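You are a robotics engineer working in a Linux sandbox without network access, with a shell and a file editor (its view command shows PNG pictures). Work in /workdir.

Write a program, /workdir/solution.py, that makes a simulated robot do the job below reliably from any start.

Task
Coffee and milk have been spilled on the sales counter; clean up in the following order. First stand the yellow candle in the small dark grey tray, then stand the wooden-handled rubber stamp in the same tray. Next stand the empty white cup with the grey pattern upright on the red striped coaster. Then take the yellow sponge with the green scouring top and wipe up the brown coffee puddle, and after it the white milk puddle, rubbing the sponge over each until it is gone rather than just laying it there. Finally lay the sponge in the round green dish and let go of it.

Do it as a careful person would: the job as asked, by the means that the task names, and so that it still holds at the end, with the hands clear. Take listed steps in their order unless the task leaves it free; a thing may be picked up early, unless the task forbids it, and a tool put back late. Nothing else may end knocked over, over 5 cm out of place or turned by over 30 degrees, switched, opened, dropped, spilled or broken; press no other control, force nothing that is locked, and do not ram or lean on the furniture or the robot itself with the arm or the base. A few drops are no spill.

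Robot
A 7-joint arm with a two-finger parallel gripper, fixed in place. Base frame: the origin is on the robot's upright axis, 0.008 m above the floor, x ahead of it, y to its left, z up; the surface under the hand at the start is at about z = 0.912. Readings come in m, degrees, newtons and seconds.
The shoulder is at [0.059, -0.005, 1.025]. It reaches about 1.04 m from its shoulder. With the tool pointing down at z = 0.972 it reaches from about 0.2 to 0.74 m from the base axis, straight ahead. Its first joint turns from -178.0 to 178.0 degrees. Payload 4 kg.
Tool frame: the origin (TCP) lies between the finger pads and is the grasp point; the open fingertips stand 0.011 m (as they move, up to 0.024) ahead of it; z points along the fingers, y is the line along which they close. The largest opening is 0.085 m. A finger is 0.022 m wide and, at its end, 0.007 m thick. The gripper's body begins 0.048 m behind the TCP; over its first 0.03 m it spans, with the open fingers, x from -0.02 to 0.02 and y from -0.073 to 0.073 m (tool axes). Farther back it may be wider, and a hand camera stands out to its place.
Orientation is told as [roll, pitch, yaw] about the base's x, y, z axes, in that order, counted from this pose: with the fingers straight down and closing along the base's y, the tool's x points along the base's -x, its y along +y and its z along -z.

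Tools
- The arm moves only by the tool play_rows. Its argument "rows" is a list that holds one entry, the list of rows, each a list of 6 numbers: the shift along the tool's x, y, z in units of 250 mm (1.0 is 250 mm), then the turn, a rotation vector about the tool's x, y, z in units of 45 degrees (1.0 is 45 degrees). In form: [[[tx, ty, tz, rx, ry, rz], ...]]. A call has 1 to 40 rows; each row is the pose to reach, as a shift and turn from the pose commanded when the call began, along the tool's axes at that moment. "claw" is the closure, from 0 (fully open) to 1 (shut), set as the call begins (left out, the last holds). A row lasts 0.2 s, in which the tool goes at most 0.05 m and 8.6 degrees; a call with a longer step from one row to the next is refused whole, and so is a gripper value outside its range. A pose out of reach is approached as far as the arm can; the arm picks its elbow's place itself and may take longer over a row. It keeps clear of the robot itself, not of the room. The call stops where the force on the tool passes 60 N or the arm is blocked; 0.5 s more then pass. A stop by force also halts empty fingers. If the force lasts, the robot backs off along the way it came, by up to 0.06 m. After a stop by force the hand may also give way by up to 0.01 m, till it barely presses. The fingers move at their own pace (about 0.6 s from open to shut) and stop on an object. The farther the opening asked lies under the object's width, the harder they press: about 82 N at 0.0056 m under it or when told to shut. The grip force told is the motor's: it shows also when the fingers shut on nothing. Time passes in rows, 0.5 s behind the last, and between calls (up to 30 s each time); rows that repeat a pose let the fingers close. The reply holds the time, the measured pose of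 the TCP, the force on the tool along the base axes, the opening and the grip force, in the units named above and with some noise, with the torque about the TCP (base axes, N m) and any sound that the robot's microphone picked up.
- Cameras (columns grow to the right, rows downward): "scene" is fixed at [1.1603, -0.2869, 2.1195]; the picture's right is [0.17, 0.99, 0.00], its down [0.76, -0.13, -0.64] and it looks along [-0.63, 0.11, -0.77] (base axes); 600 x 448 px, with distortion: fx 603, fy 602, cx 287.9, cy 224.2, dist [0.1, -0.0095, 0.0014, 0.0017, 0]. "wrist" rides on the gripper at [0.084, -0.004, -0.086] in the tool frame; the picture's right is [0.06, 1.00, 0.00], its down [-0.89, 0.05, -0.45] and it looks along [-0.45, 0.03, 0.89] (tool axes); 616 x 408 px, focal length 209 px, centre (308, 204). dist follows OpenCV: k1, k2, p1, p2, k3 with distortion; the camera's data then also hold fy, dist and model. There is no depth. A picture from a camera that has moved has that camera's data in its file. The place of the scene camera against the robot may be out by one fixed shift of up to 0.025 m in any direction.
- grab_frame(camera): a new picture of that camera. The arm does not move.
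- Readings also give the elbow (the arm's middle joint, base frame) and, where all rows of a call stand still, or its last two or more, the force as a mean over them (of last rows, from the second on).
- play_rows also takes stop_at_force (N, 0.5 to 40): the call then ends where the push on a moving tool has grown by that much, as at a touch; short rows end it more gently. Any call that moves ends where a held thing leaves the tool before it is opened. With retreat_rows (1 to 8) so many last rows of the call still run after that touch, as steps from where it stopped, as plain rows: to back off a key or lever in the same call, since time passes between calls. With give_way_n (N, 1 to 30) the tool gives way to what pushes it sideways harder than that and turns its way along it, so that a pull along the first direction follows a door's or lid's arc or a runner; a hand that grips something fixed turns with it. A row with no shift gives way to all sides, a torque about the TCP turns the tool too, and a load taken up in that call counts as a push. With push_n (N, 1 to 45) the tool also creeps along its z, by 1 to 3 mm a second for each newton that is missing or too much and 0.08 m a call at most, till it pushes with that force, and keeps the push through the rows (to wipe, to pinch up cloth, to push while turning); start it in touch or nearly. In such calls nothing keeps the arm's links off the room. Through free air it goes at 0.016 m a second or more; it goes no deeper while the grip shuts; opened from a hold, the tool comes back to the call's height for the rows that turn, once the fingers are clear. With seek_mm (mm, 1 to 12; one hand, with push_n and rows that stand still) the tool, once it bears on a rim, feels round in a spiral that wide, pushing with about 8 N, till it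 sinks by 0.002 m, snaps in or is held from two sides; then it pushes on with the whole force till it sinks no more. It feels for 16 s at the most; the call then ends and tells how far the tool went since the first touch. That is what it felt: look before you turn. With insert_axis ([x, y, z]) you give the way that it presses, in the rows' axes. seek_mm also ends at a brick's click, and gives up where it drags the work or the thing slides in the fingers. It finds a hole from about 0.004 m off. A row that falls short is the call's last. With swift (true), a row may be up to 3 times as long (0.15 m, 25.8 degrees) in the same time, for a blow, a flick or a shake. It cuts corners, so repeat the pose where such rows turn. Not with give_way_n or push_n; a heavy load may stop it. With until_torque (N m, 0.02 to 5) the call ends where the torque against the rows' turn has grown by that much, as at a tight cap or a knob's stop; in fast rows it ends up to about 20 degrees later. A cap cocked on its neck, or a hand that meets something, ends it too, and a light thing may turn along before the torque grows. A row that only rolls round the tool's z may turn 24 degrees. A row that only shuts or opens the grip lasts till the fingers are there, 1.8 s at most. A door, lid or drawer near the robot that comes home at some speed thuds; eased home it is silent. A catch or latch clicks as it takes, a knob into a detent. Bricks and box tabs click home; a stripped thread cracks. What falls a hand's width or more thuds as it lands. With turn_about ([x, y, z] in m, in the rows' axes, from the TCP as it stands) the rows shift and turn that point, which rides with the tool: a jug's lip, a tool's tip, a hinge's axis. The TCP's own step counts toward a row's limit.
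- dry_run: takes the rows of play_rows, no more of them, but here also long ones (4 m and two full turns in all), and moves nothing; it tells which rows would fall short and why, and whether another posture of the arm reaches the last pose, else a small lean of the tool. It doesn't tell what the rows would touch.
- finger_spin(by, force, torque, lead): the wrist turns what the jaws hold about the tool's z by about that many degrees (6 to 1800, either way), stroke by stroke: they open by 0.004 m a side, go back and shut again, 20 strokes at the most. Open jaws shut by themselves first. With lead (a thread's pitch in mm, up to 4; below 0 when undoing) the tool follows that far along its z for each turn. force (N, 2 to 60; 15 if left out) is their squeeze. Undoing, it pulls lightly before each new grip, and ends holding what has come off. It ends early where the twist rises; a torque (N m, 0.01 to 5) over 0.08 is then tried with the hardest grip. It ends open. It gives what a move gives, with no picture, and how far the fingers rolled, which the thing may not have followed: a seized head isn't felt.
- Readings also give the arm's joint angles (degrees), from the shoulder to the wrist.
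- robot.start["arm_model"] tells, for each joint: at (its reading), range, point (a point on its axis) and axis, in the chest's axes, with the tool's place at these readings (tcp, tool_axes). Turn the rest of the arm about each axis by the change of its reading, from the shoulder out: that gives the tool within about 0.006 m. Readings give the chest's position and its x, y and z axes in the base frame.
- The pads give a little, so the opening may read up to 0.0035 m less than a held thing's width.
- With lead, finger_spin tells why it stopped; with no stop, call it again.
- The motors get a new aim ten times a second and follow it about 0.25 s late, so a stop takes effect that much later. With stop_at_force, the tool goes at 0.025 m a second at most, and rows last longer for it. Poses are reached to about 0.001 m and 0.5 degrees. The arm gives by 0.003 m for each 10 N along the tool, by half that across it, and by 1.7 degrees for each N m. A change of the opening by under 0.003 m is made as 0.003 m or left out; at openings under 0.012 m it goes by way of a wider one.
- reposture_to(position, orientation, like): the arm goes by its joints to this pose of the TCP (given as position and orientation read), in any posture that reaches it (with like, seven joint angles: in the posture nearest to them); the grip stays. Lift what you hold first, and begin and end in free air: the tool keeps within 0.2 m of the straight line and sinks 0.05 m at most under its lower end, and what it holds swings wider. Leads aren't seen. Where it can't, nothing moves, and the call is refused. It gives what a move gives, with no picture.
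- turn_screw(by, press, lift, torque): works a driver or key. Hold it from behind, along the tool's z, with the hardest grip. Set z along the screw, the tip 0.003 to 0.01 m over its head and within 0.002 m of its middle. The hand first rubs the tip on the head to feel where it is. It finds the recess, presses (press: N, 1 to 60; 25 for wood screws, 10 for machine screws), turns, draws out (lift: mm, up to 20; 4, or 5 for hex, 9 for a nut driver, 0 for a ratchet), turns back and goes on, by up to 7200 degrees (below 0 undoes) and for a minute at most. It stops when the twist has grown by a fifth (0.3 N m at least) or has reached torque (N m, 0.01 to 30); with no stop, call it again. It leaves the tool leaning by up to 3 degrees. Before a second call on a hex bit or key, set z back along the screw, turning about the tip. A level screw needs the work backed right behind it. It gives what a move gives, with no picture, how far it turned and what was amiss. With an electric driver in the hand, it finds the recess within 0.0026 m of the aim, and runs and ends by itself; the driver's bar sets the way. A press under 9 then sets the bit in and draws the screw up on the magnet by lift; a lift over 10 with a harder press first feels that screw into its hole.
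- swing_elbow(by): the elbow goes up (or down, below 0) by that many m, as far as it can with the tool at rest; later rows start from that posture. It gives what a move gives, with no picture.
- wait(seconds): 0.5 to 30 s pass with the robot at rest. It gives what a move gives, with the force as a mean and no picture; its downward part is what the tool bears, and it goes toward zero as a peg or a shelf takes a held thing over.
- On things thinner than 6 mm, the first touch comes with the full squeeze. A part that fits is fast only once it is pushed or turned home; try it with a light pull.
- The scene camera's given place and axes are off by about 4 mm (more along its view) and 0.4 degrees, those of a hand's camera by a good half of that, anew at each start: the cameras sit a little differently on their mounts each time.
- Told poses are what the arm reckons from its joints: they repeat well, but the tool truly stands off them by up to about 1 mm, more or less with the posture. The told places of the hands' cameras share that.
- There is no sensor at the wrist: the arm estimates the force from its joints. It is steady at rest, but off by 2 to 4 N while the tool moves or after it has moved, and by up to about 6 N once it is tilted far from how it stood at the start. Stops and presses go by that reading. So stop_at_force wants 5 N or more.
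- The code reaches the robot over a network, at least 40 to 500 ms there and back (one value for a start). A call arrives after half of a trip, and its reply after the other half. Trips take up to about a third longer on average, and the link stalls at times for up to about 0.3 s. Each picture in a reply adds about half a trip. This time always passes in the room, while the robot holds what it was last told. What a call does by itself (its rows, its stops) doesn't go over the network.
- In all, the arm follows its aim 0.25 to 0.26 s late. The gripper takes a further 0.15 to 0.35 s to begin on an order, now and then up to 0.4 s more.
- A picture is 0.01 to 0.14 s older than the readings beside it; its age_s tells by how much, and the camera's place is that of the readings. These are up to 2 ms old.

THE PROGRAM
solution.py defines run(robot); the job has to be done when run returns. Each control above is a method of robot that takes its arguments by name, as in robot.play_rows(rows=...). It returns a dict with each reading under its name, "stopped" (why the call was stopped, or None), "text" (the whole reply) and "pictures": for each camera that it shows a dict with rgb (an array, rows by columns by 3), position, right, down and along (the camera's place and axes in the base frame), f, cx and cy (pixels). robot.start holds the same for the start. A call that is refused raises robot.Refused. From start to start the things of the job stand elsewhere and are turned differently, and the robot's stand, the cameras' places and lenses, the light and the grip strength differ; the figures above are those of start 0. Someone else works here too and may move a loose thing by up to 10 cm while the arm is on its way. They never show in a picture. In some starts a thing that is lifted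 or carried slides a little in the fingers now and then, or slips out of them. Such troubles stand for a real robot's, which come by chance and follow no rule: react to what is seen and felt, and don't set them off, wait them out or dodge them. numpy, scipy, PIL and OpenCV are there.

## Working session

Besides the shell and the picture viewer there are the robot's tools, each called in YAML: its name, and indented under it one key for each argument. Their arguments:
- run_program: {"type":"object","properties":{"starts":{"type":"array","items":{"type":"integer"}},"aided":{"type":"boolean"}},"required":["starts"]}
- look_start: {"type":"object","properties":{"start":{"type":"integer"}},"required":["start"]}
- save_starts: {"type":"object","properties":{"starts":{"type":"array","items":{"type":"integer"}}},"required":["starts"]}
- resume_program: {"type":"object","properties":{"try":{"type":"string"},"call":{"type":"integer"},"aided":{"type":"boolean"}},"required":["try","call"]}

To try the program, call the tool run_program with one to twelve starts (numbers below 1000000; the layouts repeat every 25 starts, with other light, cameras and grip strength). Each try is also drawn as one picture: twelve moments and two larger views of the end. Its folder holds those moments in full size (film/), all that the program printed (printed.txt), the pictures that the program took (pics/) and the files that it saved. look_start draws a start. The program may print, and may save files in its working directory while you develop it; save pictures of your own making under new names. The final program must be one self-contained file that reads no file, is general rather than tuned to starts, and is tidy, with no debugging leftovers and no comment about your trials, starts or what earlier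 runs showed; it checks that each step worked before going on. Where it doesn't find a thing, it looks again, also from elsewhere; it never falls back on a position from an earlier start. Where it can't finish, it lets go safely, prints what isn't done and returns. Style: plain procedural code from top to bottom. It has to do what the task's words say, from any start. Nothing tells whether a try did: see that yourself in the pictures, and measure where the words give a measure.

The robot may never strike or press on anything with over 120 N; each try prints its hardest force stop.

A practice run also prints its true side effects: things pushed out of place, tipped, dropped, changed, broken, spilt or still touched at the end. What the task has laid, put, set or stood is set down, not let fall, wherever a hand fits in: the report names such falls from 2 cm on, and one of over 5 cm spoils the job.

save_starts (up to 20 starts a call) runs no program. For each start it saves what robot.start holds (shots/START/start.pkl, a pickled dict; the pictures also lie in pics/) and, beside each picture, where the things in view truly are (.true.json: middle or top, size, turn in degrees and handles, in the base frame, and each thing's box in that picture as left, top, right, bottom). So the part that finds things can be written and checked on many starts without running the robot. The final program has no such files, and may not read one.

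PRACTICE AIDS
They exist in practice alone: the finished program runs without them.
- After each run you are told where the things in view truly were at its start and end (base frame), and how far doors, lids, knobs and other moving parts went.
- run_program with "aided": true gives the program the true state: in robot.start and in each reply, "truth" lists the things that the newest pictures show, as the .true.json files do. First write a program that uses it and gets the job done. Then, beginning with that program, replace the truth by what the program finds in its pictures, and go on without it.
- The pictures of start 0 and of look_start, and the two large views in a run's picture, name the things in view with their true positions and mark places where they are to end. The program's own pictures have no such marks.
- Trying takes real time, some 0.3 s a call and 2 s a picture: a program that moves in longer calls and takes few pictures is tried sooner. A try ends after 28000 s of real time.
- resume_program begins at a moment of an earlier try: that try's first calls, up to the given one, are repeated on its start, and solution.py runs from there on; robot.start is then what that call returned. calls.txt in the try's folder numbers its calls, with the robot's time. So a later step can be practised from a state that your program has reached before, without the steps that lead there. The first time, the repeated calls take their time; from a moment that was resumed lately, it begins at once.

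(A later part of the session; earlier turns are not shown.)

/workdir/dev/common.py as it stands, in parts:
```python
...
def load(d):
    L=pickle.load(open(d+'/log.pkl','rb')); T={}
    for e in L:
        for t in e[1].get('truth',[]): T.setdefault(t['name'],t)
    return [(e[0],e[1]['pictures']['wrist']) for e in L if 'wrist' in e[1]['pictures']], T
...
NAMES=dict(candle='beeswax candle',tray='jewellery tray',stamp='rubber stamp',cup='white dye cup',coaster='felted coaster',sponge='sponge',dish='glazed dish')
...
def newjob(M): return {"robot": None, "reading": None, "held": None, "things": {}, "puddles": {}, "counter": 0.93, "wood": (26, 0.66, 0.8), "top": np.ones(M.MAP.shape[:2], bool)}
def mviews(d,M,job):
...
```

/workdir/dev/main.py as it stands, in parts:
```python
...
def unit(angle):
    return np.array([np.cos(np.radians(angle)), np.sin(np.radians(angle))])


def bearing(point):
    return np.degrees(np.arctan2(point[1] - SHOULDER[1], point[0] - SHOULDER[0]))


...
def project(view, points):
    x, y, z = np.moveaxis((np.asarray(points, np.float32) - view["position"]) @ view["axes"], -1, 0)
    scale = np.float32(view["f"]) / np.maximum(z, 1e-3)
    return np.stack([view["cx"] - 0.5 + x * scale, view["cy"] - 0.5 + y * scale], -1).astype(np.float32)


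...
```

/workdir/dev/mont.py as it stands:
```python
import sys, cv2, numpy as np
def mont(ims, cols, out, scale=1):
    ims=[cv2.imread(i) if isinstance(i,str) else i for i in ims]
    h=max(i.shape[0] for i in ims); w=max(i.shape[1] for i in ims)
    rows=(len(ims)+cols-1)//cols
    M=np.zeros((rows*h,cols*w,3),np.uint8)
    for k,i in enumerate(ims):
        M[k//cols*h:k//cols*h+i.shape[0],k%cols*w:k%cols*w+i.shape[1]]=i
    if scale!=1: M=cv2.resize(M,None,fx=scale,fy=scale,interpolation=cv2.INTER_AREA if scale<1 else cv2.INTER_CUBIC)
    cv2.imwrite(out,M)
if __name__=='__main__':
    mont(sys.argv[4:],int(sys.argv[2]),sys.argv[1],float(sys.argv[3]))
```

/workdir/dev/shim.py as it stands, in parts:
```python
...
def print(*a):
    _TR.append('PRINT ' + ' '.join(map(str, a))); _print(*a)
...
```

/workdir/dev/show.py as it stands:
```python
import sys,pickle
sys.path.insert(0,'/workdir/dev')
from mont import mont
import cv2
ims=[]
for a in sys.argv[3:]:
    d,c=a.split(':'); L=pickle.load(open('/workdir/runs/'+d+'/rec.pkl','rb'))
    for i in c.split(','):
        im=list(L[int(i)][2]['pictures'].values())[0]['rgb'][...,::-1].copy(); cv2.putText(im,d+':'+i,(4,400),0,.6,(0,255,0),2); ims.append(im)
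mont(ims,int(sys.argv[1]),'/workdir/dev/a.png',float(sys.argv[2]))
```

run_program:
  starts: [1,16,2,3,4,5,6,7]

```text
start 1: the program ran to its end; ended at 401 s after 184 calls; force stops 0; side effects: none; picture: runs/015_start1/film.png
truly, at the start (base frame, m): beeswax candle middle [0.572, -0.231, 0.97], turned -50.0 degrees; jewellery tray middle [0.424, -0.416, 0.933], turned 44.0 degrees; rubber stamp middle [0.76, -0.268, 0.964], turned -159.0 degrees; white dye cup middle [0.613, 0.23, 0.963], turned -157.0 degrees; felted coaster middle [0.479, 0.522, 0.928], turned -166.0 degrees; sponge middle [0.495, 0.141, 0.941]; glazed dish middle [0.428, 0.337, 0.94], turned -156.0 degrees; cash register cash key middle [0.638, -0.1, 1.049], slid to -0.0 (shut 0.0, open 0.006); cash register open key middle [0.639, -0.035, 1.049], slid to -0.0 (shut 0.0, open 0.006); cash register card key middle [0.688, -0.1, 1.049], slid to -0.0 (shut 0.0, open 0.006); cash register void key middle [0.689, -0.035, 1.049], slid to -0.0 (shut 0.0, open 0.006); cash register three key middle [0.663, 0.035, 1.049], slid to -0.0 (shut 0.0, open 0.006); cash register zero key middle [0.626, 0.075, 1.049], slid to -0.0 (shut 0.0, open 0.006); cash register add key middle [0.739, -0.036, 1.049], slid to -0.0 (shut 0.0, open 0.006); cash drawer middle [0.681, 0.005, 0.961], slid to 0.0 (shut 0.0, open 0.2); cash register six key middle [0.701, 0.034, 1.049], slid to -0.0 (shut 0.0, open 0.006)
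truly, at the end (base frame, m): beeswax candle middle [0.386, -0.45, 0.975], turned -21.0 degrees; jewellery tray middle [0.424, -0.416, 0.933], turned 44.0 degrees; rubber stamp middle [0.455, -0.386, 0.969], turned 143.0 degrees; white dye cup middle [0.48, 0.534, 0.969], turned -87.0 degrees; felted coaster middle [0.479, 0.522, 0.928], turned -166.0 degrees; sponge middle [0.428, 0.339, 0.945]; glazed dish middle [0.428, 0.337, 0.94], turned -156.0 degrees; cash register zero key middle [0.626, 0.075, 1.049], slid to -0.0 (shut 0.0, open 0.006); cash register one key middle [0.664, 0.115, 1.049], slid to -0.0 (shut 0.0, open 0.006); cash register two key middle [0.664, 0.075, 1.049], slid to -0.0 (shut 0.0, open 0.006); cash register three key middle [0.663, 0.035, 1.049], slid to -0.0 (shut 0.0, open 0.006); cash register four key middle [0.702, 0.114, 1.049], slid to -0.0 (shut 0.0, open 0.006); cash register five key middle [0.702, 0.074, 1.049], slid to -0.0 (shut 0.0, open 0.006); cash register open key middle [0.639, -0.035, 1.049], slid to -0.0 (shut 0.0, open 0.006)
truly, parts that move: cash register cash key slides from 0 (shut) to 6 (open) mm: -0 at the start, -0 to -0 on the way, -0 at the end; cash register open key slides from 0 (shut) to 6 (open) mm: -0 at the start, -0 to -0 on the way, -0 at the end; cash register card key slides from 0 (shut) to 6 (open) mm: -0 at the start, -0 to -0 on the way, -0 at the end; cash register void key slides from 0 (shut) to 6 (open) mm: -0 at the start, -0 to -0 on the way, -0 at the end; cash register three key slides from 0 (shut) to 6 (open) mm: -0 at the start, -0 to -0 on the way, -0 at the end; cash register zero key slides from 0 (shut) to 6 (open) mm: -0 at the start, -0 to -0 on the way, -0 at the end;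 cash register add key slides from 0 (shut) to 6 (open) mm: -0 at the start, -0 to -0 on the way, -0 at the end; cash drawer slides from 0 (shut) to 200 (open) mm: 0 at the start, 0 to 0 on the way, 0 at the end
Done: look the counter over.
Done: stand the candle in the tray.
Done: stand the stamp in the tray.
Trouble: the cup slipped out of the fingers.
Done: stand the cup on the coaster.
Done: find the coffee.
Done: find the milk.
Done: wipe up the coffee.
Done: wipe up the milk.
Done: lay the sponge in the dish.

start 16: the program ran to its end; ended at 469 s after 205 calls; force stops 0; side effects: counter sponge was laid on the spill, not wiped over it; picture: runs/015_start16/film.png
truly, at the start (base frame, m): beeswax candle middle [0.264, -0.479, 0.973], turned 116.0 degrees; jewellery tray middle [0.128, -0.623, 0.937], turned -61.0 degrees; rubber stamp middle [0.326, -0.538, 0.967], turned 147.0 degrees; white dye cup middle [0.622, -0.171, 0.966], turned 132.0 degrees; felted coaster middle [0.732, 0.125, 0.931], turned -118.0 degrees; sponge middle [0.469, -0.198, 0.945]; glazed dish middle [0.598, 0.003, 0.944], turned 159.0 degrees; cash register open key middle [0.481, -0.413, 1.052], slid to -0.0 (shut 0.0, open 0.006); cash register cash key middle [0.44, -0.463, 1.052], slid to -0.0 (shut 0.0, open 0.006); cash register zero key middle [0.538, -0.318, 1.052], slid to -0.0 (shut 0.0, open 0.006); cash register three key middle [0.543, -0.373, 1.052], slid to -0.0 (shut 0.0, open 0.006); cash register two key middle [0.568, -0.341, 1.052], slid to -0.0 (shut 0.0, open 0.006); cash register void key middle [0.52, -0.444, 1.052], slid to -0.0 (shut 0.0, open 0.006); cash register card key middle [0.48, -0.495, 1.052], slid to -0.0 (shut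 0.0, open 0.006); cash register one key middle [0.593, -0.31, 1.052], slid to -0.0 (shut 0.0, open 0.006); cash register six key middle [0.573, -0.396, 1.052], slid to -0.0 (shut 0.0, open 0.006)
truly, at the end (base frame, m): beeswax candle middle [0.103, -0.577, 0.979], turned 56.0 degrees; jewellery tray middle [0.128, -0.623, 0.937], turned -61.0 degrees; rubber stamp middle [0.149, -0.658, 0.973], turned 178.0 degrees; white dye cup middle [0.732, 0.132, 0.972], turned -160.0 degrees; felted coaster middle [0.733, 0.124, 0.931], turned -118.0 degrees; sponge middle [0.461, -0.223, 0.945]; glazed dish middle [0.598, 0.003, 0.944], turned 159.0 degrees; cash register zero key middle [0.538, -0.318, 1.052], slid to -0.0 (shut 0.0, open 0.006); cash register two key middle [0.568, -0.341, 1.052], slid to -0.0 (shut 0.0, open 0.006); cash register one key middle [0.593, -0.31, 1.052], slid to -0.0 (shut 0.0, open 0.006); cash register open key middle [0.481, -0.413, 1.052], slid to -0.0 (shut 0.0, open 0.006); cash register three key middle [0.543, -0.373, 1.052], slid to -0.0 (shut 0.0, open 0.006); cash register cash key middle [0.44, -0.463, 1.052], slid to -0.0 (shut 0.0, open 0.006); cash register five key middle [0.598, -0.365, 1.052], slid to -0.0 (shut 0.0, open 0.006); cash register four key middle [0.623, -0.334, 1.052], slid to -0.0 (shut 0.0, open 0.006); cash register six key middle [0.573, -0.396, 1.052], slid to -0.0 (shut 0.0, open 0.006)
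truly, parts that move: cash register open key slides from 0 (shut) to 6 (open) mm: -0 at the start, -0 to -0 on the way, -0 at the end; cash register cash key slides from 0 (shut) to 6 (open) mm: -0 at the start, -0 to -0 on the way, -0 at the end; cash register zero key slides from 0 (shut) to 6 (open) mm: -0 at the start, -0 to -0 on the way, -0 at the end; cash register three key slides from 0 (shut) to 6 (open) mm: -0 at the start, -0 to -0 on the way, -0 at the end; cash register two key slides from 0 (shut) to 6 (open) mm: -0 at the start, -0 to -0 on the way, -0 at the end; cash register void key slides from 0 (shut) to 6 (open) mm: -0 at the start, -0 to -0 on the way, -0 at the end; cash register card key slides from 0 (shut) to 6 (open) mm: -0 at the start, -0 to -0 on the way, -0 at the end; cash register one key slides from 0 (shut) to 6 (open) mm: -0 at the start, -0 to -0 on the way, -0 at the end
Done: look the counter over.
Done: stand the candle in the tray.
Done: stand the stamp in the tray.
Done: stand the cup on the coaster.
Done: find the coffee.
Done: find the milk.
Trouble: the hand met something on its way down to the sponge.
Trouble: the hand met something on its way down to the sponge.
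Trouble: the hand met something on its way down to the sponge.
Not done: wipe up the coffee.
Not done: wipe up the milk.
Not done: lay the sponge in the dish.

start 2: the program ran to its end; ended at 354 s after 160 calls; force stops 0; side effects: dye cup tipped; dye cup was dropped, not set down; counter sponge was laid on the spill, not wiped over it; picture: runs/015_start2/film.png
truly, at the start (base frame, m): beeswax candle middle [0.137, -0.378, 0.971], turned 101.0 degrees; jewellery tray middle [0.081, -0.602, 0.935], turned 131.0 degrees; rubber stamp middle [0.321, -0.582, 0.965], turned 165.0 degrees; white dye cup middle [0.654, -0.156, 0.964], turned 60.0 degrees; felted coaster middle [0.696, 0.085, 0.929], turned 128.0 degrees; sponge middle [0.439, -0.141, 0.942]; glazed dish middle [0.569, -0.02, 0.941], turned 29.0 degrees; cash register zero key middle [0.515, -0.338, 1.05], slid to -0.0 (shut 0.0, open 0.006); cash register one key middle [0.57, -0.338, 1.05], slid to -0.0 (shut 0.0, open 0.006); cash register two key middle [0.542, -0.366, 1.05], slid to -0.0 (shut 0.0, open 0.006); cash register three key middle [0.513, -0.394, 1.05], slid to -0.0 (shut 0.0, open 0.006); cash register open key middle [0.447, -0.425, 1.05], slid to -0.0 (shut 0.0, open 0.006); cash register four key middle [0.597, -0.365, 1.05], slid to -0.0 (shut 0.0, open 0.006); cash register five key middle [0.569, -0.393, 1.05], slid to -0.0 (shut 0.0, open 0.006); cash register six key middle [0.54, -0.421, 1.05], slid to -0.0 (shut 0.0, open 0.006); cash register void key middle [0.482, -0.461, 1.05], slid to -0.0 (shut 0.0, open 0.006)
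truly, at the end (base frame, m): beeswax candle middle [0.04, -0.558, 0.976], turned 103.0 degrees; jewellery tray middle [0.081, -0.602, 0.935], turned 131.0 degrees; rubber stamp middle [0.112, -0.641, 0.97], turned -115.0 degrees; white dye cup middle [0.673, -0.16, 0.96], turned -22.0 degrees; felted coaster middle [0.696, 0.085, 0.929], turned 128.0 degrees; sponge middle [0.439, -0.141, 0.942]; glazed dish middle [0.569, -0.02, 0.941], turned 29.0 degrees; cash register zero key middle [0.515, -0.338, 1.05], slid to -0.0 (shut 0.0, open 0.006); cash register one key middle [0.57, -0.338, 1.05], slid to -0.0 (shut 0.0, open 0.006); cash register two key middle [0.542, -0.366, 1.05], slid to -0.0 (shut 0.0, open 0.006); cash register three key middle [0.513, -0.394, 1.05], slid to -0.0 (shut 0.0, open 0.006); cash register open key middle [0.447, -0.425, 1.05], slid to -0.0 (shut 0.0, open 0.006); cash register four key middle [0.597, -0.365, 1.05], slid to -0.0 (shut 0.0, open 0.006); cash register five key middle [0.569, -0.393, 1.05], slid to -0.0 (shut 0.0, open 0.006); cash register six key middle [0.54, -0.421, 1.05], slid to -0.0 (shut 0.0, open 0.006); cash register seven key middle [0.624, -0.392, 1.05], slid to -0.0 (shut 0.0, open 0.006)
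truly, parts that move: cash register zero key slides from 0 (shut) to 6 (open) mm: -0 at the start, -0 to -0 on the way, -0 at the end; cash register one key slides from 0 (shut) to 6 (open) mm: -0 at the start, -0 to -0 on the way, -0 at the end; cash register two key slides from 0 (shut) to 6 (open) mm: -0 at the start, -0 to -0 on the way, -0 at the end; cash register three key slides from 0 (shut) to 6 (open) mm: -0 at the start, -0 to -0 on the way, -0 at the end; cash register open key slides from 0 (shut) to 6 (open) mm: -0 at the start, -0 to -0 on the way, -0 at the end; cash register four key slides from 0 (shut) to 6 (open) mm: -0 at the start, -0 to -0 on the way, -0 at the end; cash register five key slides from 0 (shut) to 6 (open) mm: -0 at the start, -0 to -0 on the way, -0 at the end; cash register six key slides from 0 (shut) to 6 (open) mm: -0 at the start, -0 to -0 on the way, -0 at the end
Done: look the counter over.
Done: stand the candle in the tray.
Done: stand the stamp in the tray.
Trouble: the cup slipped out of the fingers.
Trouble: the cup was not found.
Trouble: the cup was not found.
Not done: stand the cup on the coaster.
Not done: find the coffee.
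Not done: find the milk.
Not done: wipe up the coffee.
Not done: wipe up the milk.
Not done: lay the sponge in the dish.

start 3: the program ran to its end; ended at 421 s after 177 calls; force stops 0; side effects: none; picture: runs/015_start3/film.png
truly, at the start (base frame, m): beeswax candle middle [0.327, -0.349, 0.969], turned -112.0 degrees; jewellery tray middle [0.416, -0.464, 0.933], turned -2.0 degrees; rubber stamp middle [0.462, -0.291, 0.963], turned -30.0 degrees; white dye cup middle [0.55, 0.234, 0.962], turned 167.0 degrees; felted coaster middle [0.448, 0.527, 0.927], turned -174.0 degrees; sponge middle [0.407, 0.194, 0.94]; glazed dish middle [0.441, 0.359, 0.939], turned -165.0 degrees; cash register zero key middle [0.571, 0.062, 1.048], slid to -0.0 (shut 0.0, open 0.006); cash register one key middle [0.611, 0.1, 1.048], slid to -0.0 (shut 0.0, open 0.006); cash register two key middle [0.608, 0.06, 1.048], slid to -0.0 (shut 0.0, open 0.006); cash register three key middle [0.606, 0.02, 1.048], slid to -0.0 (shut 0.0, open 0.006); cash register open key middle [0.578, -0.048, 1.048], slid to -0.0 (shut 0.0, open 0.006); cash register four key middle [0.649, 0.098, 1.048], slid to -0.0 (shut 0.0, open 0.006); cash register five key middle [0.646, 0.058, 1.048], slid to -0.0 (shut 0.0, open 0.006); cash register six key middle [0.644, 0.018, 1.048], slid to -0.0 (shut 0.0, open 0.006); cash register cash key middle [0.574, -0.113, 1.048], slid to -0.0 (shut 0.0, open 0.006)
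truly, at the end (base frame, m): beeswax candle middle [0.358, -0.463, 0.975], turned -116.0 degrees; jewellery tray middle [0.416, -0.464, 0.933], turned -2.0 degrees; rubber stamp middle [0.465, -0.468, 0.969], turned -13.0 degrees; white dye cup middle [0.448, 0.533, 0.968], turned -125.0 degrees; felted coaster middle [0.449, 0.527, 0.927], turned -174.0 degrees; sponge middle [0.442, 0.356, 0.944]; glazed dish middle [0.441, 0.359, 0.939], turned -165.0 degrees; cash register zero key middle [0.571, 0.062, 1.048], slid to -0.0 (shut 0.0, open 0.006); cash register one key middle [0.611, 0.1, 1.048], slid to -0.0 (shut 0.0, open 0.006); cash register two key middle [0.608, 0.06, 1.048], slid to -0.0 (shut 0.0, open 0.006); cash register four key middle [0.649, 0.098, 1.048], slid to -0.0 (shut 0.0, open 0.006); cash register three key middle [0.606, 0.02, 1.048], slid to -0.0 (shut 0.0, open 0.006); cash register five key middle [0.646, 0.058, 1.048], slid to -0.0 (shut 0.0, open 0.006); cash register open key middle [0.578, -0.048, 1.048], slid to -0.0 (shut 0.0, open 0.006); cash register six key middle [0.644, 0.018, 1.048], slid to -0.0 (shut 0.0, open 0.006); cash register seven key middle [0.687, 0.096, 1.048], slid to -0.0 (shut 0.0, open 0.006)
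truly, parts that move: cash register zero key slides from 0 (shut) to 6 (open) mm: -0 at the start, -0 to -0 on the way, -0 at the end; cash register one key slides from 0 (shut) to 6 (open) mm: -0 at the start, -0 to -0 on the way, -0 at the end; cash register two key slides from 0 (shut) to 6 (open) mm: -0 at the start, -0 to -0 on the way, -0 at the end; cash register three key slides from 0 (shut) to 6 (open) mm: -0 at the start, -0 to -0 on the way, -0 at the end; cash register open key slides from 0 (shut) to 6 (open) mm: -0 at the start, -0 to -0 on the way, -0 at the end; cash register four key slides from 0 (shut) to 6 (open) mm: -0 at the start, -0 to -0 on the way, -0 at the end; cash register five key slides from 0 (shut) to 6 (open) mm: -0 at the start, -0 to -0 on the way, -0 at the end; cash register six key slides from 0 (shut) to 6 (open) mm: -0 at the start, -0 to -0 on the way, -0 at the end
Done: look the counter over.
Done: stand the candle in the tray.
Done: stand the stamp in the tray.
Done: stand the cup on the coaster.
Done: find the coffee.
Done: find the milk.
Done: wipe up the coffee.
Done: wipe up the milk.
Done: lay the sponge in the dish.

start 4: the program ran to its end; ended at 415 s after 174 calls; force stops 0; side effects: none; picture: runs/015_start4/film.png
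truly, at the start (base frame, m): beeswax candle middle [0.385, -0.238, 0.972], turned 2.0 degrees; jewellery tray middle [0.458, -0.363, 0.936], turned -12.0 degrees; rubber stamp middle [0.604, -0.203, 0.966], turned -149.0 degrees; white dye cup middle [0.579, 0.276, 0.965], turned -174.0 degrees; felted coaster middle [0.439, 0.559, 0.93], turned -168.0 degrees; sponge middle [0.416, 0.182, 0.943]; glazed dish middle [0.436, 0.396, 0.942], turned 175.0 degrees; cash register cash key middle [0.6, -0.063, 1.05], slid to -0.0 (shut 0.0, open 0.006); cash register open key middle [0.603, 0.002, 1.05], slid to -0.0 (shut 0.0, open 0.006); cash register card key middle [0.65, -0.065, 1.05], slid to -0.0 (shut 0.0, open 0.006); cash register void key middle [0.653, 0.0, 1.05], slid to -0.0 (shut 0.0, open 0.006); cash register zero key middle [0.594, 0.112, 1.05], slid to -0.0 (shut 0.0, open 0.006); cash register three key middle [0.63, 0.071, 1.05], slid to -0.0 (shut 0.0, open 0.006); cash register two key middle [0.632, 0.111, 1.05], slid to -0.0 (shut 0.0, open 0.006); cash register add key middle [0.703, -0.003, 1.05], slid to -0.0 (shut 0.0, open 0.006); cash register six key middle [0.668, 0.069, 1.05], slid to -0.0 (shut 0.0, open 0.006)
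truly, at the end (base frame, m): beeswax candle middle [0.4, -0.352, 0.977], turned -8.0 degrees; jewellery tray middle [0.458, -0.363, 0.936], turned -12.0 degrees; rubber stamp middle [0.509, -0.373, 0.971], turned -78.0 degrees; white dye cup middle [0.436, 0.565, 0.971], turned -127.0 degrees; felted coaster middle [0.439, 0.559, 0.93], turned -168.0 degrees; sponge middle [0.436, 0.394, 0.947]; glazed dish middle [0.436, 0.396, 0.942], turned 175.0 degrees; cash register zero key middle [0.594, 0.112, 1.05], slid to -0.0 (shut 0.0, open 0.006); cash register one key middle [0.634, 0.151, 1.05], slid to -0.0 (shut 0.0, open 0.006); cash register two key middle [0.632, 0.111, 1.05], slid to -0.0 (shut 0.0, open 0.006); cash register three key middle [0.63, 0.071, 1.05], slid to -0.0 (shut 0.0, open 0.006); cash register four key middle [0.672, 0.149, 1.05], slid to -0.0 (shut 0.0, open 0.006); cash register open key middle [0.603, 0.002, 1.05], slid to -0.0 (shut 0.0, open 0.006); cash register five key middle [0.67, 0.109, 1.05], slid to -0.0 (shut 0.0, open 0.006); cash register six key middle [0.668, 0.069, 1.05], slid to -0.0 (shut 0.0, open 0.006); cash register seven key middle [0.71, 0.147, 1.05], slid to -0.0 (shut 0.0, open 0.006)
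truly, parts that move: cash register cash key slides from 0 (shut) to 6 (open) mm: -0 at the start, -0 to -0 on the way, -0 at the end; cash register open key slides from 0 (shut) to 6 (open) mm: -0 at the start, -0 to -0 on the way, -0 at the end; cash register card key slides from 0 (shut) to 6 (open) mm: -0 at the start, -0 to -0 on the way, -0 at the end; cash register void key slides from 0 (shut) to 6 (open) mm: -0 at the start, -0 to -0 on the way, -0 at the end; cash register zero key slides from 0 (shut) to 6 (open) mm: -0 at the start, -0 to -0 on the way, -0 at the end; cash register three key slides from 0 (shut) to 6 (open) mm: -0 at the start, -0 to -0 on the way, -0 at the end; cash register two key slides from 0 (shut) to 6 (open) mm: -0 at the start, -0 to -0 on the way, -0 at the end; cash register add key slides from 0 (shut) to 6 (open) mm: -0 at the start, -0 to -0 on the way, -0 at the end
Done: look the counter over.
Done: stand the candle in the tray.
Done: stand the stamp in the tray.
Done: stand the cup on the coaster.
Done: find the coffee.
Done: find the milk.
Done: wipe up the coffee.
Done: wipe up the milk.
Done: lay the sponge in the dish.

start 5: the program ran to its end; ended at 433 s after 188 calls; force stops 0; side effects: none; picture: runs/015_start5/film.png
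truly, at the start (base frame, m): beeswax candle middle [0.605, -0.247, 0.962], turned -114.0 degrees; jewellery tray middle [0.583, -0.465, 0.925], turned 86.0 degrees; rubber stamp middle [0.717, -0.268, 0.956], turned 178.0 degrees; white dye cup middle [0.703, 0.234, 0.955], turned 99.0 degrees; felted coaster middle [0.484, 0.486, 0.92], turned -179.0 degrees; sponge middle [0.551, 0.098, 0.934]; glazed dish middle [0.513, 0.328, 0.932], turned 168.0 degrees; cash register zero key middle [0.693, 0.058, 1.041], slid to -0.0 (shut 0.0, open 0.006); cash register open key middle [0.714, -0.051, 1.041], slid to -0.0 (shut 0.0, open 0.006); cash register two key middle [0.731, 0.06, 1.041], slid to -0.0 (shut 0.0, open 0.006); cash register three key middle [0.734, 0.02, 1.041], slid to -0.0 (shut 0.0, open 0.006); cash register one key middle [0.729, 0.1, 1.041], slid to -0.0 (shut 0.0, open 0.006); cash register cash key middle [0.718, -0.116, 1.041], slid to -0.0 (shut 0.0, open 0.006); cash register void key middle [0.764, -0.048, 1.041], slid to -0.0 (shut 0.0, open 0.006); cash register five key middle [0.769, 0.062, 1.041], slid to -0.0 (shut 0.0, open 0.006); cash register six key middle [0.772, 0.023, 1.041], slid to -0.0 (shut 0.0, open 0.006)
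truly, at the end (base frame, m): beeswax candle middle [0.575, -0.509, 0.967], turned 176.0 degrees; jewellery tray middle [0.583, -0.465, 0.925], turned 86.0 degrees; rubber stamp middle [0.581, -0.426, 0.961], turned 171.0 degrees; white dye cup middle [0.483, 0.489, 0.961], turned 111.0 degrees; felted coaster middle [0.484, 0.486, 0.92], turned -179.0 degrees; sponge middle [0.512, 0.325, 0.938]; glazed dish middle [0.513, 0.328, 0.932], turned 168.0 degrees; cash register zero key middle [0.693, 0.058, 1.041], slid to -0.0 (shut 0.0, open 0.006); cash register one key middle [0.729, 0.1, 1.041], slid to -0.0 (shut 0.0, open 0.006); cash register two key middle [0.731, 0.06, 1.041], slid to -0.0 (shut 0.0, open 0.006)
truly, parts that move: cash register zero key slides from 0 (shut) to 6 (open) mm: -0 at the start, -0 to -0 on the way, -0 at the end; cash register open key slides from 0 (shut) to 6 (open) mm: -0 at the start, -0 to -0 on the way, -0 at the end; cash register two key slides from 0 (shut) to 6 (open) mm: -0 at the start, -0 to -0 on the way, -0 at the end; cash register three key slides from 0 (shut) to 6 (open) mm: -0 at the start, -0 to -0 on the way, -0 at the end; cash register one key slides from 0 (shut) to 6 (open) mm: -0 at the start, -0 to -0 on the way, -0 at the end; cash register cash key slides from 0 (shut) to 6 (open) mm: -0 at the start, -0 to -0 on the way, -0 at the end; cash register void key slides from 0 (shut) to 6 (open) mm: -0 at the start, -0 to -0 on the way, -0 at the end; cash register five key slides from 0 (shut) to 6 (open) mm: -0 at the start, -0 to -0 on the way, -0 at the end
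Done: look the counter over.
Done: stand the candle in the tray.
Done: stand the stamp in the tray.
Done: stand the cup on the coaster.
Done: find the coffee.
Done: find the milk.
Done: wipe up the coffee.
Done: wipe up the milk.
Done: lay the sponge in the dish.

start 6: the program ran to its end; ended at 417 s after 188 calls; force stops 0; side effects: none; picture: runs/015_start6/film.png
truly, at the start (base frame, m): beeswax candle middle [0.465, -0.149, 0.972], turned -55.0 degrees; jewellery tray middle [0.464, -0.372, 0.935], turned -81.0 degrees; rubber stamp middle [0.333, -0.325, 0.966], turned 151.0 degrees; white dye cup middle [0.576, 0.31, 0.964], turned 157.0 degrees; felted coaster middle [0.368, 0.606, 0.93], turned -81.0 degrees; sponge middle [0.36, 0.267, 0.943]; glazed dish middle [0.39, 0.433, 0.942], turned -164.0 degrees; cash register zero key middle [0.554, 0.149, 1.05], slid to -0.0 (shut 0.0, open 0.006); cash register one key middle [0.593, 0.188, 1.05], slid to -0.0 (shut 0.0, open 0.006); cash register two key middle [0.592, 0.148, 1.05], slid to -0.0 (shut 0.0, open 0.006); cash register three key middle [0.591, 0.108, 1.05], slid to -0.0 (shut 0.0, open 0.006); cash register four key middle [0.631, 0.187, 1.05], slid to -0.0 (shut 0.0, open 0.006); cash register open key middle [0.565, 0.038, 1.05], slid to -0.0 (shut 0.0, open 0.006); cash register five key middle [0.63, 0.147, 1.05], slid to -0.0 (shut 0.0, open 0.006); cash register six key middle [0.629, 0.107, 1.05], slid to -0.0 (shut 0.0, open 0.006); cash register seven key middle [0.669, 0.186, 1.05], slid to -0.0 (shut 0.0, open 0.006)
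truly, at the end (base frame, m): beeswax candle middle [0.468, -0.426, 0.977], turned -101.0 degrees; jewellery tray middle [0.464, -0.372, 0.935], turned -81.0 degrees; rubber stamp middle [0.454, -0.329, 0.971], turned 147.0 degrees; white dye cup middle [0.369, 0.616, 0.97], turned -114.0 degrees; felted coaster middle [0.368, 0.606, 0.93], turned -81.0 degrees; sponge middle [0.392, 0.431, 0.947]; glazed dish middle [0.39, 0.433, 0.942], turned -164.0 degrees; cash register zero key middle [0.554, 0.149, 1.05], slid to -0.0 (shut 0.0, open 0.006); cash register one key middle [0.593, 0.188, 1.05], slid to -0.0 (shut 0.0, open 0.006); cash register two key middle [0.592, 0.148, 1.05], slid to -0.0 (shut 0.0, open 0.006); cash register three key middle [0.591, 0.108, 1.05], slid to -0.0 (shut 0.0, open 0.006); cash register four key middle [0.631, 0.187, 1.05], slid to -0.0 (shut 0.0, open 0.006); cash register open key middle [0.565, 0.038, 1.05], slid to -0.0 (shut 0.0, open 0.006); cash register five key middle [0.63, 0.147, 1.05], slid to -0.0 (shut 0.0, open 0.006); cash register six key middle [0.629, 0.107, 1.05], slid to -0.0 (shut 0.0, open 0.006); cash register seven key middle [0.669, 0.186, 1.05], slid to -0.0 (shut 0.0, open 0.006)
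truly, parts that move: cash register zero key slides from 0 (shut) to 6 (open) mm: -0 at the start, -0 to -0 on the way, -0 at the end; cash register one key slides from 0 (shut) to 6 (open) mm: -0 at the start, -0 to -0 on the way, -0 at the end; cash register two key slides from 0 (shut) to 6 (open) mm: -0 at the start, -0 to -0 on the way, -0 at the end; cash register three key slides from 0 (shut) to 6 (open) mm: -0 at the start, -0 to -0 on the way, -0 at the end; cash register four key slides from 0 (shut) to 6 (open) mm: -0 at the start, -0 to -0 on the way, -0 at the end; cash register open key slides from 0 (shut) to 6 (open) mm: -0 at the start, -0 to -0 on the way, -0 at the end; cash register five key slides from 0 (shut) to 6 (open) mm: -0 at the start, -0 to -0 on the way, -0 at the end; cash register six key slides from 0 (shut) to 6 (open) mm: -0 at the start, -0 to -0 on the way, -0 at the end
Done: look the counter over.
Done: stand the candle in the tray.
Done: stand the stamp in the tray.
Trouble: the hand met something on its way down to the cup.
Done: stand the cup on the coaster.
Done: find the coffee.
Done: find the milk.
Done: wipe up the coffee.
Done: wipe up the milk.
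Done: lay the sponge in the dish.

start 7: the program ran to its end; ended at 472 s after 219 calls; force stops 0; side effects: dye cup tipped; counter sponge was laid on the spill, not wiped over it; picture: runs/015_start7/film.png
truly, at the start (base frame, m): beeswax candle middle [0.199, -0.389, 0.965], turned 89.0 degrees; jewellery tray middle [0.164, -0.631, 0.928], turned -142.0 degrees; rubber stamp middle [0.16, -0.462, 0.959], turned 165.0 degrees; white dye cup middle [0.648, -0.137, 0.958], turned 129.0 degrees; felted coaster middle [0.69, 0.224, 0.923], turned 37.0 degrees; sponge middle [0.461, -0.13, 0.937]; glazed dish middle [0.623, 0.031, 0.935], turned 139.0 degrees; cash register open key middle [0.508, -0.376, 1.044], slid to -0.0 (shut 0.0, open 0.006); cash register zero key middle [0.568, -0.283, 1.044], slid to -0.0 (shut 0.0, open 0.006); cash register cash key middle [0.466, -0.426, 1.044], slid to -0.0 (shut 0.0, open 0.006); cash register three key middle [0.572, -0.338, 1.044], slid to -0.0 (shut 0.0, open 0.006); cash register two key middle [0.597, -0.307, 1.044], slid to -0.0 (shut 0.0, open 0.006); cash register void key middle [0.546, -0.408, 1.044], slid to -0.0 (shut 0.0, open 0.006); cash register one key middle [0.623, -0.277, 1.044], slid to -0.0 (shut 0.0, open 0.006); cash register six key middle [0.601, -0.362, 1.044], slid to -0.0 (shut 0.0, open 0.006); cash register card key middle [0.505, -0.458, 1.044], slid to -0.0 (shut 0.0, open 0.006)
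truly, at the end (base frame, m): beeswax candle middle [0.125, -0.66, 0.97], turned 86.0 degrees; jewellery tray middle [0.164, -0.631, 0.928], turned -142.0 degrees; rubber stamp middle [0.197, -0.604, 0.964], turned 136.0 degrees; white dye cup middle [0.726, -0.043, 0.955], turned 103.0 degrees; felted coaster middle [0.69, 0.224, 0.923], turned 37.0 degrees; sponge middle [0.461, -0.13, 0.937]; glazed dish middle [0.621, 0.033, 0.935], turned 141.0 degrees; cash register zero key middle [0.568, -0.283, 1.044], slid to -0.0 (shut 0.0, open 0.006); cash register one key middle [0.623, -0.277, 1.044], slid to -0.0 (shut 0.0, open 0.006); cash register two key middle [0.597, -0.307, 1.044], slid to -0.0 (shut 0.0, open 0.006); cash register three key middle [0.572, -0.338, 1.044], slid to -0.0 (shut 0.0, open 0.006); cash register open key middle [0.508, -0.376, 1.044], slid to -0.0 (shut 0.0, open 0.006); cash register four key middle [0.652, -0.301, 1.044], slid to -0.0 (shut 0.0, open 0.006); cash register five key middle [0.626, -0.332, 1.044], slid to -0.0 (shut 0.0, open 0.006); cash register six key middle [0.601, -0.362, 1.044], slid to -0.0 (shut 0.0, open 0.006); cash register cash key middle [0.466, -0.426, 1.044], slid to -0.0 (shut 0.0, open 0.006)
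truly, parts that move: cash register open key slides from 0 (shut) to 6 (open) mm: -0 at the start, -0 to -0 on the way, -0 at the end; cash register zero key slides from 0 (shut) to 6 (open) mm: -0 at the start, -0 to -0 on the way, -0 at the end; cash register cash key slides from 0 (shut) to 6 (open) mm: -0 at the start, -0 to -0 on the way, -0 at the end; cash register three key slides from 0 (shut) to 6 (open) mm: -0 at the start, -0 to -0 on the way, -0 at the end; cash register two key slides from 0 (shut) to 6 (open) mm: -0 at the start, -0 to -0 on the way, -0 at the end; cash register void key slides from 0 (shut) to 6 (open) mm: -0 at the start, -0 to -0 on the way, -0 at the end; cash register one key slides from 0 (shut) to 6 (open) mm: -0 at the start, -0 to -0 on the way, -0 at the end; cash register six key slides from 0 (shut) to 6 (open) mm: -0 at the start, -0 to -0 on the way, -0 at the end
Done: look the counter over.
Trouble: the candle slipped out of the fingers.
Done: stand the candle in the tray.
Done: stand the stamp in the tray.
Trouble: the cup slipped out of the fingers.
Trouble: the cup was not found.
Trouble: the hand met something on its way down to the cup.
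Not done: stand the cup on the coaster.
Not done: find the coffee.
Not done: find the milk.
Not done: wipe up the coffee.
Not done: wipe up the milk.
Not done: lay the sponge in the dish.
```

```bash
cd /workdir/runs; for s in 1 2 7; do echo == $s; grep -B7 "slipped" 015_start$s/trace.txt | grep -v "grab\|refine" | cut -c1-175; done; echo == 6; grep -B8 -A7 "met some" 015_start6/trace.txt | grep -v grab| cut -c1-130; echo == 16; grep "plan_grasp sponge\|force=22\|force=18" 015_start16/trace.txt | head -14 | cut -c1-130
```

```text
== 1
77 play {} t185.9 [0.606,0.267,1.067] [0,20,-167] F[0.2,0.3,0.8] w0.0343 g0.0  
79 play {stop_at_force=9} t189.5 [0.608,0.266,0.998] [0,20,-168] F[0.6,0.0,1.6] w0.0343 g0.0  
80 play {claw=1.000} t191.3 [0.608,0.266,0.998] [0,20,-168] F[0.4,-0.1,2.1] w0.006 g58.3  
   plan_release cup coaster -> (0.202,[0.448, 0.539, 1.004, 66.154, 20.0, 0.0])
81 play {} t192.6 [0.601,0.279,1.051] [0,20,-165] F[1.6,-1.7,-1.4] w0.0 g48.1 stopped in row 4: the held thing left the tool; the commanded pose is  
PRINT Trouble: the cup slipped out of the fingers.
== 2
77 play {} t207.4 [0.659,-0.119,1.07] [0,20,175] F[-1.5,-0.2,-0.7] w0.0343 g0.0  
79 play {stop_at_force=9} t211.7 [0.659,-0.119,0.999] [0,20,176] F[-0.9,0.2,-0.8] w0.0343 g0.1  
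80 play {claw=1.000} t213.8 [0.66,-0.119,1.0] [0,20,176] F[-1.8,-0.6,1.2] w0.0066 g22.9  
   plan_release cup coaster -> (0.000,[0.693, 0.123, 1.005, 7.677, 20.0, 0.0])
81 play {} t216.0 [0.663,-0.092,1.112] [0,20,177] F[-1.9,1.1,-0.5] w0.0 g18.9 stopped in row 8: the held thing left the tool; the commanded pose is  
PRINT Trouble: the cup slipped out of the fingers.
== 7
36 play {} t105.2 [0.2,-0.386,1.059] [0,20,90] F[1.0,0.7,0.7] w0.0822 g0.0  
38 play {stop_at_force=9} t109.6 [0.199,-0.387,0.988] [0,20,90] F[-0.8,-0.7,1.2] w0.0822 g0.1  
39 play {claw=0.482} t111.8 [0.199,-0.387,0.989] [0,20,90] F[-1.0,0.2,1.9] w0.0561 g53.7  
   plan_release candle tray -> (0.048,[0.125, -0.658, 0.995, -84.346, 20.0, 0.0])
40 play {} t113.9 [0.198,-0.392,1.089] [0,20,90] F[-0.6,1.8,1.1] w0.044 g0.0 stopped in row 7: the held thing left the tool; the commanded pose is  
PRINT Trouble: the candle slipped out of the fingers.
--
88 play {} t235.7 [0.66,-0.102,1.063] [0,20,157] F[-0.7,1.2,0.6] w0.0341 g0.0  
90 play {stop_at_force=9} t240.3 [0.661,-0.101,0.992] [0,20,157] F[-2.0,1.1,0.8] w0.0341 g0.1  
91 play {claw=1.000} t242.3 [0.661,-0.101,0.993] [0,20,157] F[-1.8,1.3,1.0] w0.0065 g53.1  
   plan_release cup coaster -> (0.091,[0.667, 0.256, 0.999, 34.792, 20.0, 0.0])
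92 play {} t244.3 [0.662,-0.052,1.046] [0,20,165] F[-1.5,-0.3,1.9] w0.0 g42.8 stopped in row 6: the held thing left the tool; the commanded pose is  
PRINT Trouble: the cup slipped out of the fingers.
== 6
   find cup -> {xy=[0.576, 0.31] yaw=0.000 scale=1.000 score=0.557}
   plan_grasp cup coaster -> {cost=0.787 pose=[0.557, 0.342, 1.0, 30.984, 20.0, 0.0] offset=[0.0, -0.037]}
75 play {claw=0.600} t180.8 [0.469,0.246,1.145] [0,28,-149] F[1.3,3.3,-3.0] w0.0336 g0.1  
76 play {} t182.5 [0.558,0.342,1.069] [0,20,-149] F[1.5,3.2,-0.6] w0.0336 g0.1  
   refine cup -> {xy=[0.578, 0.311] yaw=0.000 scale=1.000 score=0.383}
78 play {stop_at_force=9} t185.7 [0.558,0.342,1.026] [0,20,-149] F[0.6,2.3,-1.6] w0.0336 g0.0 stopped in row 11: the force on the 
79 play {} t186.6 [0.558,0.342,1.078] [0,20,-149] F[0.8,3.9,-2.4] w0.0336 g0.1  
PRINT Trouble: the hand met something on its way down to the cup.
80 play {claw=0.600} t188.0 [0.558,0.342,1.077] [0,20,-149] F[0.8,3.9,-2.4] w0.0336 g0.0  
81 play {} t188.8 [0.558,0.342,1.077] [0,20,-149] F[0.9,4.0,-2.3] w0.0336 g0.0  
82 play {} t191.5 [0.308,0.486,1.138] [0,30,-117] F[0.6,2.5,-1.9] w0.0336 g0.0  
   find coaster -> {xy=[0.37, 0.606] yaw=8.500 scale=1.000 score=0.588}
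84 play {} t194.9 [0.467,0.244,1.146] [0,28,-150] F[1.2,2.0,-1.5] w0.0336 g0.0  
== 16
   plan_grasp sponge dish -> {cost=51.769 pose=[0.465, -0.195, 0.96, 47.0, 0.0, -5.0] offset=[0.0, 0.0]}
113 play {stop_at_force=22} t247.7 [0.467,-0.196,0.977] [0,0,-56] F[-0.7,-0.7,8.6] w0.0304 g1.1  
114 play {stop_at_force=18} t250.1 [0.444,-0.173,0.977] [0,-1,-56] F[2.7,-2.3,8.7] w0.0304 g0.8  
   plan_grasp sponge dish -> {cost=63.639 pose=[0.469, -0.199, 0.96, 44.0, 0.0, -5.0] offset=[0.0, 0.0]}
120 play {stop_at_force=22} t267.7 [0.471,-0.2,0.977] [0,0,-56] F[-1.6,0.2,8.0] w0.0304 g0.2  
121 play {stop_at_force=18} t270.0 [0.447,-0.177,0.978] [0,-1,-56] F[1.9,-2.7,10.9] w0.0304 g0.6  
   plan_grasp sponge dish -> {cost=63.850 pose=[0.473, -0.203, 0.96, 44.0, 0.0, -5.0] offset=[0.0, 0.0]}
127 play {stop_at_force=22} t287.8 [0.475,-0.204,0.977] [0,0,-56] F[-0.4,0.1,9.7] w0.0304 g0.6  
128 play {stop_at_force=18} t290.2 [0.458,-0.176,0.978] [0,-1,-56] F[0.8,-4.3,8.9] w0.0304 g0.7  
   plan_grasp sponge dish -> {cost=63.600 pose=[0.471, -0.202, 0.96, 37.0, 0.0, -5.0] offset=[0.0, 0.0]}
   plan_grasp sponge dish -> {cost=63.608 pose=[0.471, -0.202, 0.96, 38.5, 0.0, -5.0] offset=[0.0, 0.0]}
145 play {stop_at_force=22} t324.8 [0.472,-0.203,0.977] [0,0,-56] F[-0.9,0.4,9.0] w0.03 g0.1  
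146 play {stop_at_force=18} t327.2 [0.456,-0.175,0.978] [0,-1,-56] F[0.7,-2.5,8.3] w0.03 g1.1  
   plan_grasp sponge dish -> {cost=63.830 pose=[0.473, -0.206, 0.96, 33.0, 0.0, -5.0] offset=[0.0, 0.0]}
```

```bash
cd /workdir; a=""; for s in 1 2 7; do a="$a 015_start$s:$(grep -A12 'cup slipped' runs/015_start$s/trace.txt | grep -B1 -m1 'find cup' | grep grab | cut -d' ' -f1)"; done; python3 dev/show.py 3 0.75 $a
```

```text
(no output)
```

View /workdir/dev/a.png

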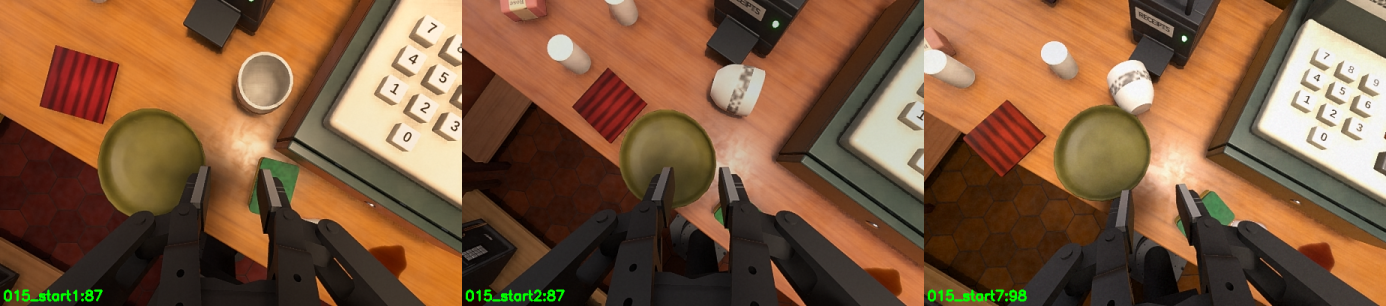

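```bash
cd /workdir/dev; cat >> common.py <<'E'
def truth(s):
    import json
    return {t['name']:t for f in ('scene','wrist') for t in json.load(open(f'/workdir/shots/{s}/pics/000_{f}.true.json'))['things']}
E
cat > t12.py <<'E'
from common import *
import main as M, re
for d in sorted(glob.glob('/workdir/runs/015_*'))+['/workdir/runs/012_start0','/workdir/runs/011_start17','/workdir/runs/009_start13']:
    T=truth(int(d.split('start')[1])); L=open(d+'/trace.txt').read().split('\n'); out=d[-7:]
    for n in ('cup','stamp'):
        if NAMES[n] not in T: continue
        c=np.array(T[NAMES[n]]['centre'][:2]); i=[k for k,l in enumerate(L) if f'plan_grasp {n}' in l][0]
        xy=lambda l:np.array(eval(re.search(r'xy=(\[.*?\])',l)[1])); h=eval(re.search(r'pose=(\[.*?\])',L[i])[1])[3]
        e=xy(L[i-1])-c; e2=xy([l for l in L[i:] if f'refine {n}' in l][0])-c; b=M.bearing(c)
        out+=f' | {n} look along {e@M.unit(b)*1e3:.1f} across {e@M.unit(b+90)*1e3:.1f} close along {e2@M.unit(h)*1e3:.1f} across {e2@M.unit(h+90)*1e3:.1f}'
    print(out)
ims=[]
for s,c in ((2,[.673,-.16,.96]),(7,[.726,-.043,.955])):
    job=newjob(M); V=[v for v in mviews(f'/workdir/runs/015_start{s}',M,job)]
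    for v in [v for v in V if v['call']>(86 if s==2 else 97)][:3]:
        q=M.project(v,c); im=cv2.resize(cv2.getRectSubPix(v['rgb'][...,::-1].copy(),(100,100),tuple(map(float,q))),None,fx=3,fy=3,interpolation=cv2.INTER_CUBIC); ims.append(im); print(q,(v['position']-c).round(3))
mont(ims,3,'a.png')
E
python3 t12.py; grep "find cup" ../runs/015_start6/trace.txt
```

```text
_start1 | cup look along 1.8 across -0.8 close along 2.9 across -0.6 | stamp look along 4.8 across -1.4 close along 1.8 across -1.0
start16 | cup look along -1.5 across 1.6 close along 0.2 across 1.4 | stamp look along -0.4 across -0.9 close along 0.4 across -0.9
_start2 | cup look along 1.9 across 0.5 close along 1.9 across 1.2 | stamp look along 3.1 across -0.3 close along 2.8 across 1.5
_start3 | cup look along 0.5 across -1.3 close along 0.9 across -1.1 | stamp look along -0.2 across -1.4 close along -0.2 across -1.4
_start4 | cup look along -1.8 across 0.9 close along -2.7 across -0.8 | stamp look along 0.9 across 0.3 close along -2.0 across 0.3
_start5 | cup look along -2.2 across -0.3 close along -0.6 across -0.8 | stamp look along -0.8 across 1.9 close along -2.5 across -1.3
_start6 | cup look along 0.0 across 0.0 close along 2.2 across -0.2 | stamp look along 0.8 across -0.6 close along -1.3 across -1.5
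_start7 | cup look along -2.4 across 1.5 close along -2.2 across 0.1 | stamp look along -2.5 across 2.6 close along -2.7 across 1.6
_start0 | cup look along 2.2 across -0.6 close along 2.8 across -0.1 | stamp look along 0.3 across 1.0 close along 0.7 across -0.7
start17 | cup look along 0.4 across -2.2 close along 1.2 across -1.6 | stamp look along 1.8 across 2.2 close along 0.8 across -0.6
   find cup -> {xy=[0.575, 0.31] yaw=0.000 scale=1.000 score=0.488}
   find cup -> {xy=[0.576, 0.31] yaw=0.000 scale=1.000 score=0.557}
   find cup -> {xy=[0.514, 0.339] yaw=0.000 scale=1.000 score=0.570}
   find cup -> {xy=[0.514, 0.339] yaw=0.000 scale=1.000 score=0.572}
   find cup -> {xy=[0.369, 0.616] yaw=0.000 scale=1.000 score=0.534}Traceback (most recent call last):
  File "/workdir/dev/t12.py", line 7, in <module>
    c=np.array(T[NAMES[n]]['centre'][:2]); i=[k for k,l in enumerate(L) if f'plan_grasp {n}' in l][0]
                                             ~~~~~~~~~~~~~~~~~~~~~~~~~~~~~~~~~~~~~~~~~~~~~~~~~~~~~^^^
IndexError: list index out of range
```

View /workdir/dev/a.png

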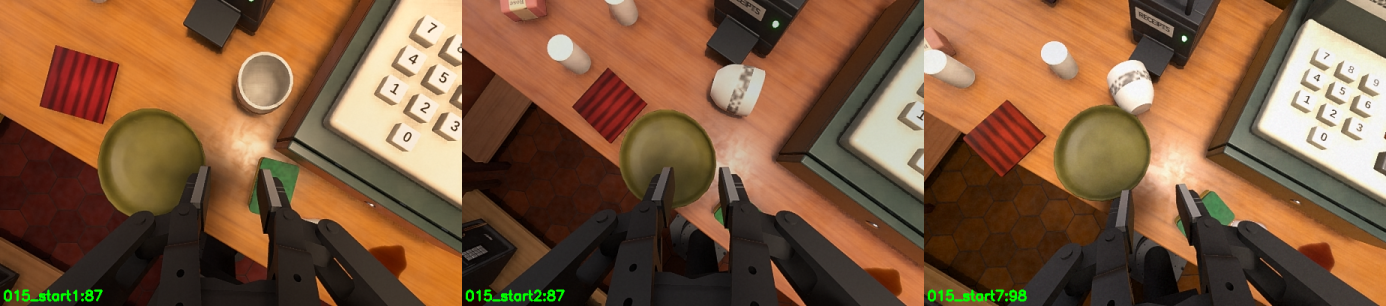

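```bash
cd /workdir/dev; sed -i "s/^for d in sorted.*/for d in []:/" t12.py; python3 t12.py
```

```text
[362.2732   120.884705] [-0.107  0.081  0.292]
[415.89777 119.19724] [-0.097  0.151  0.291]
[309.98947  120.529915] [-0.117  0.012  0.292]
[280.0118  120.89022] [-0.162  0.002  0.292]
[326.82062 118.02402] [-0.154  0.073  0.291]
[231.96481 124.00317] [-0.168 -0.068  0.291]
```

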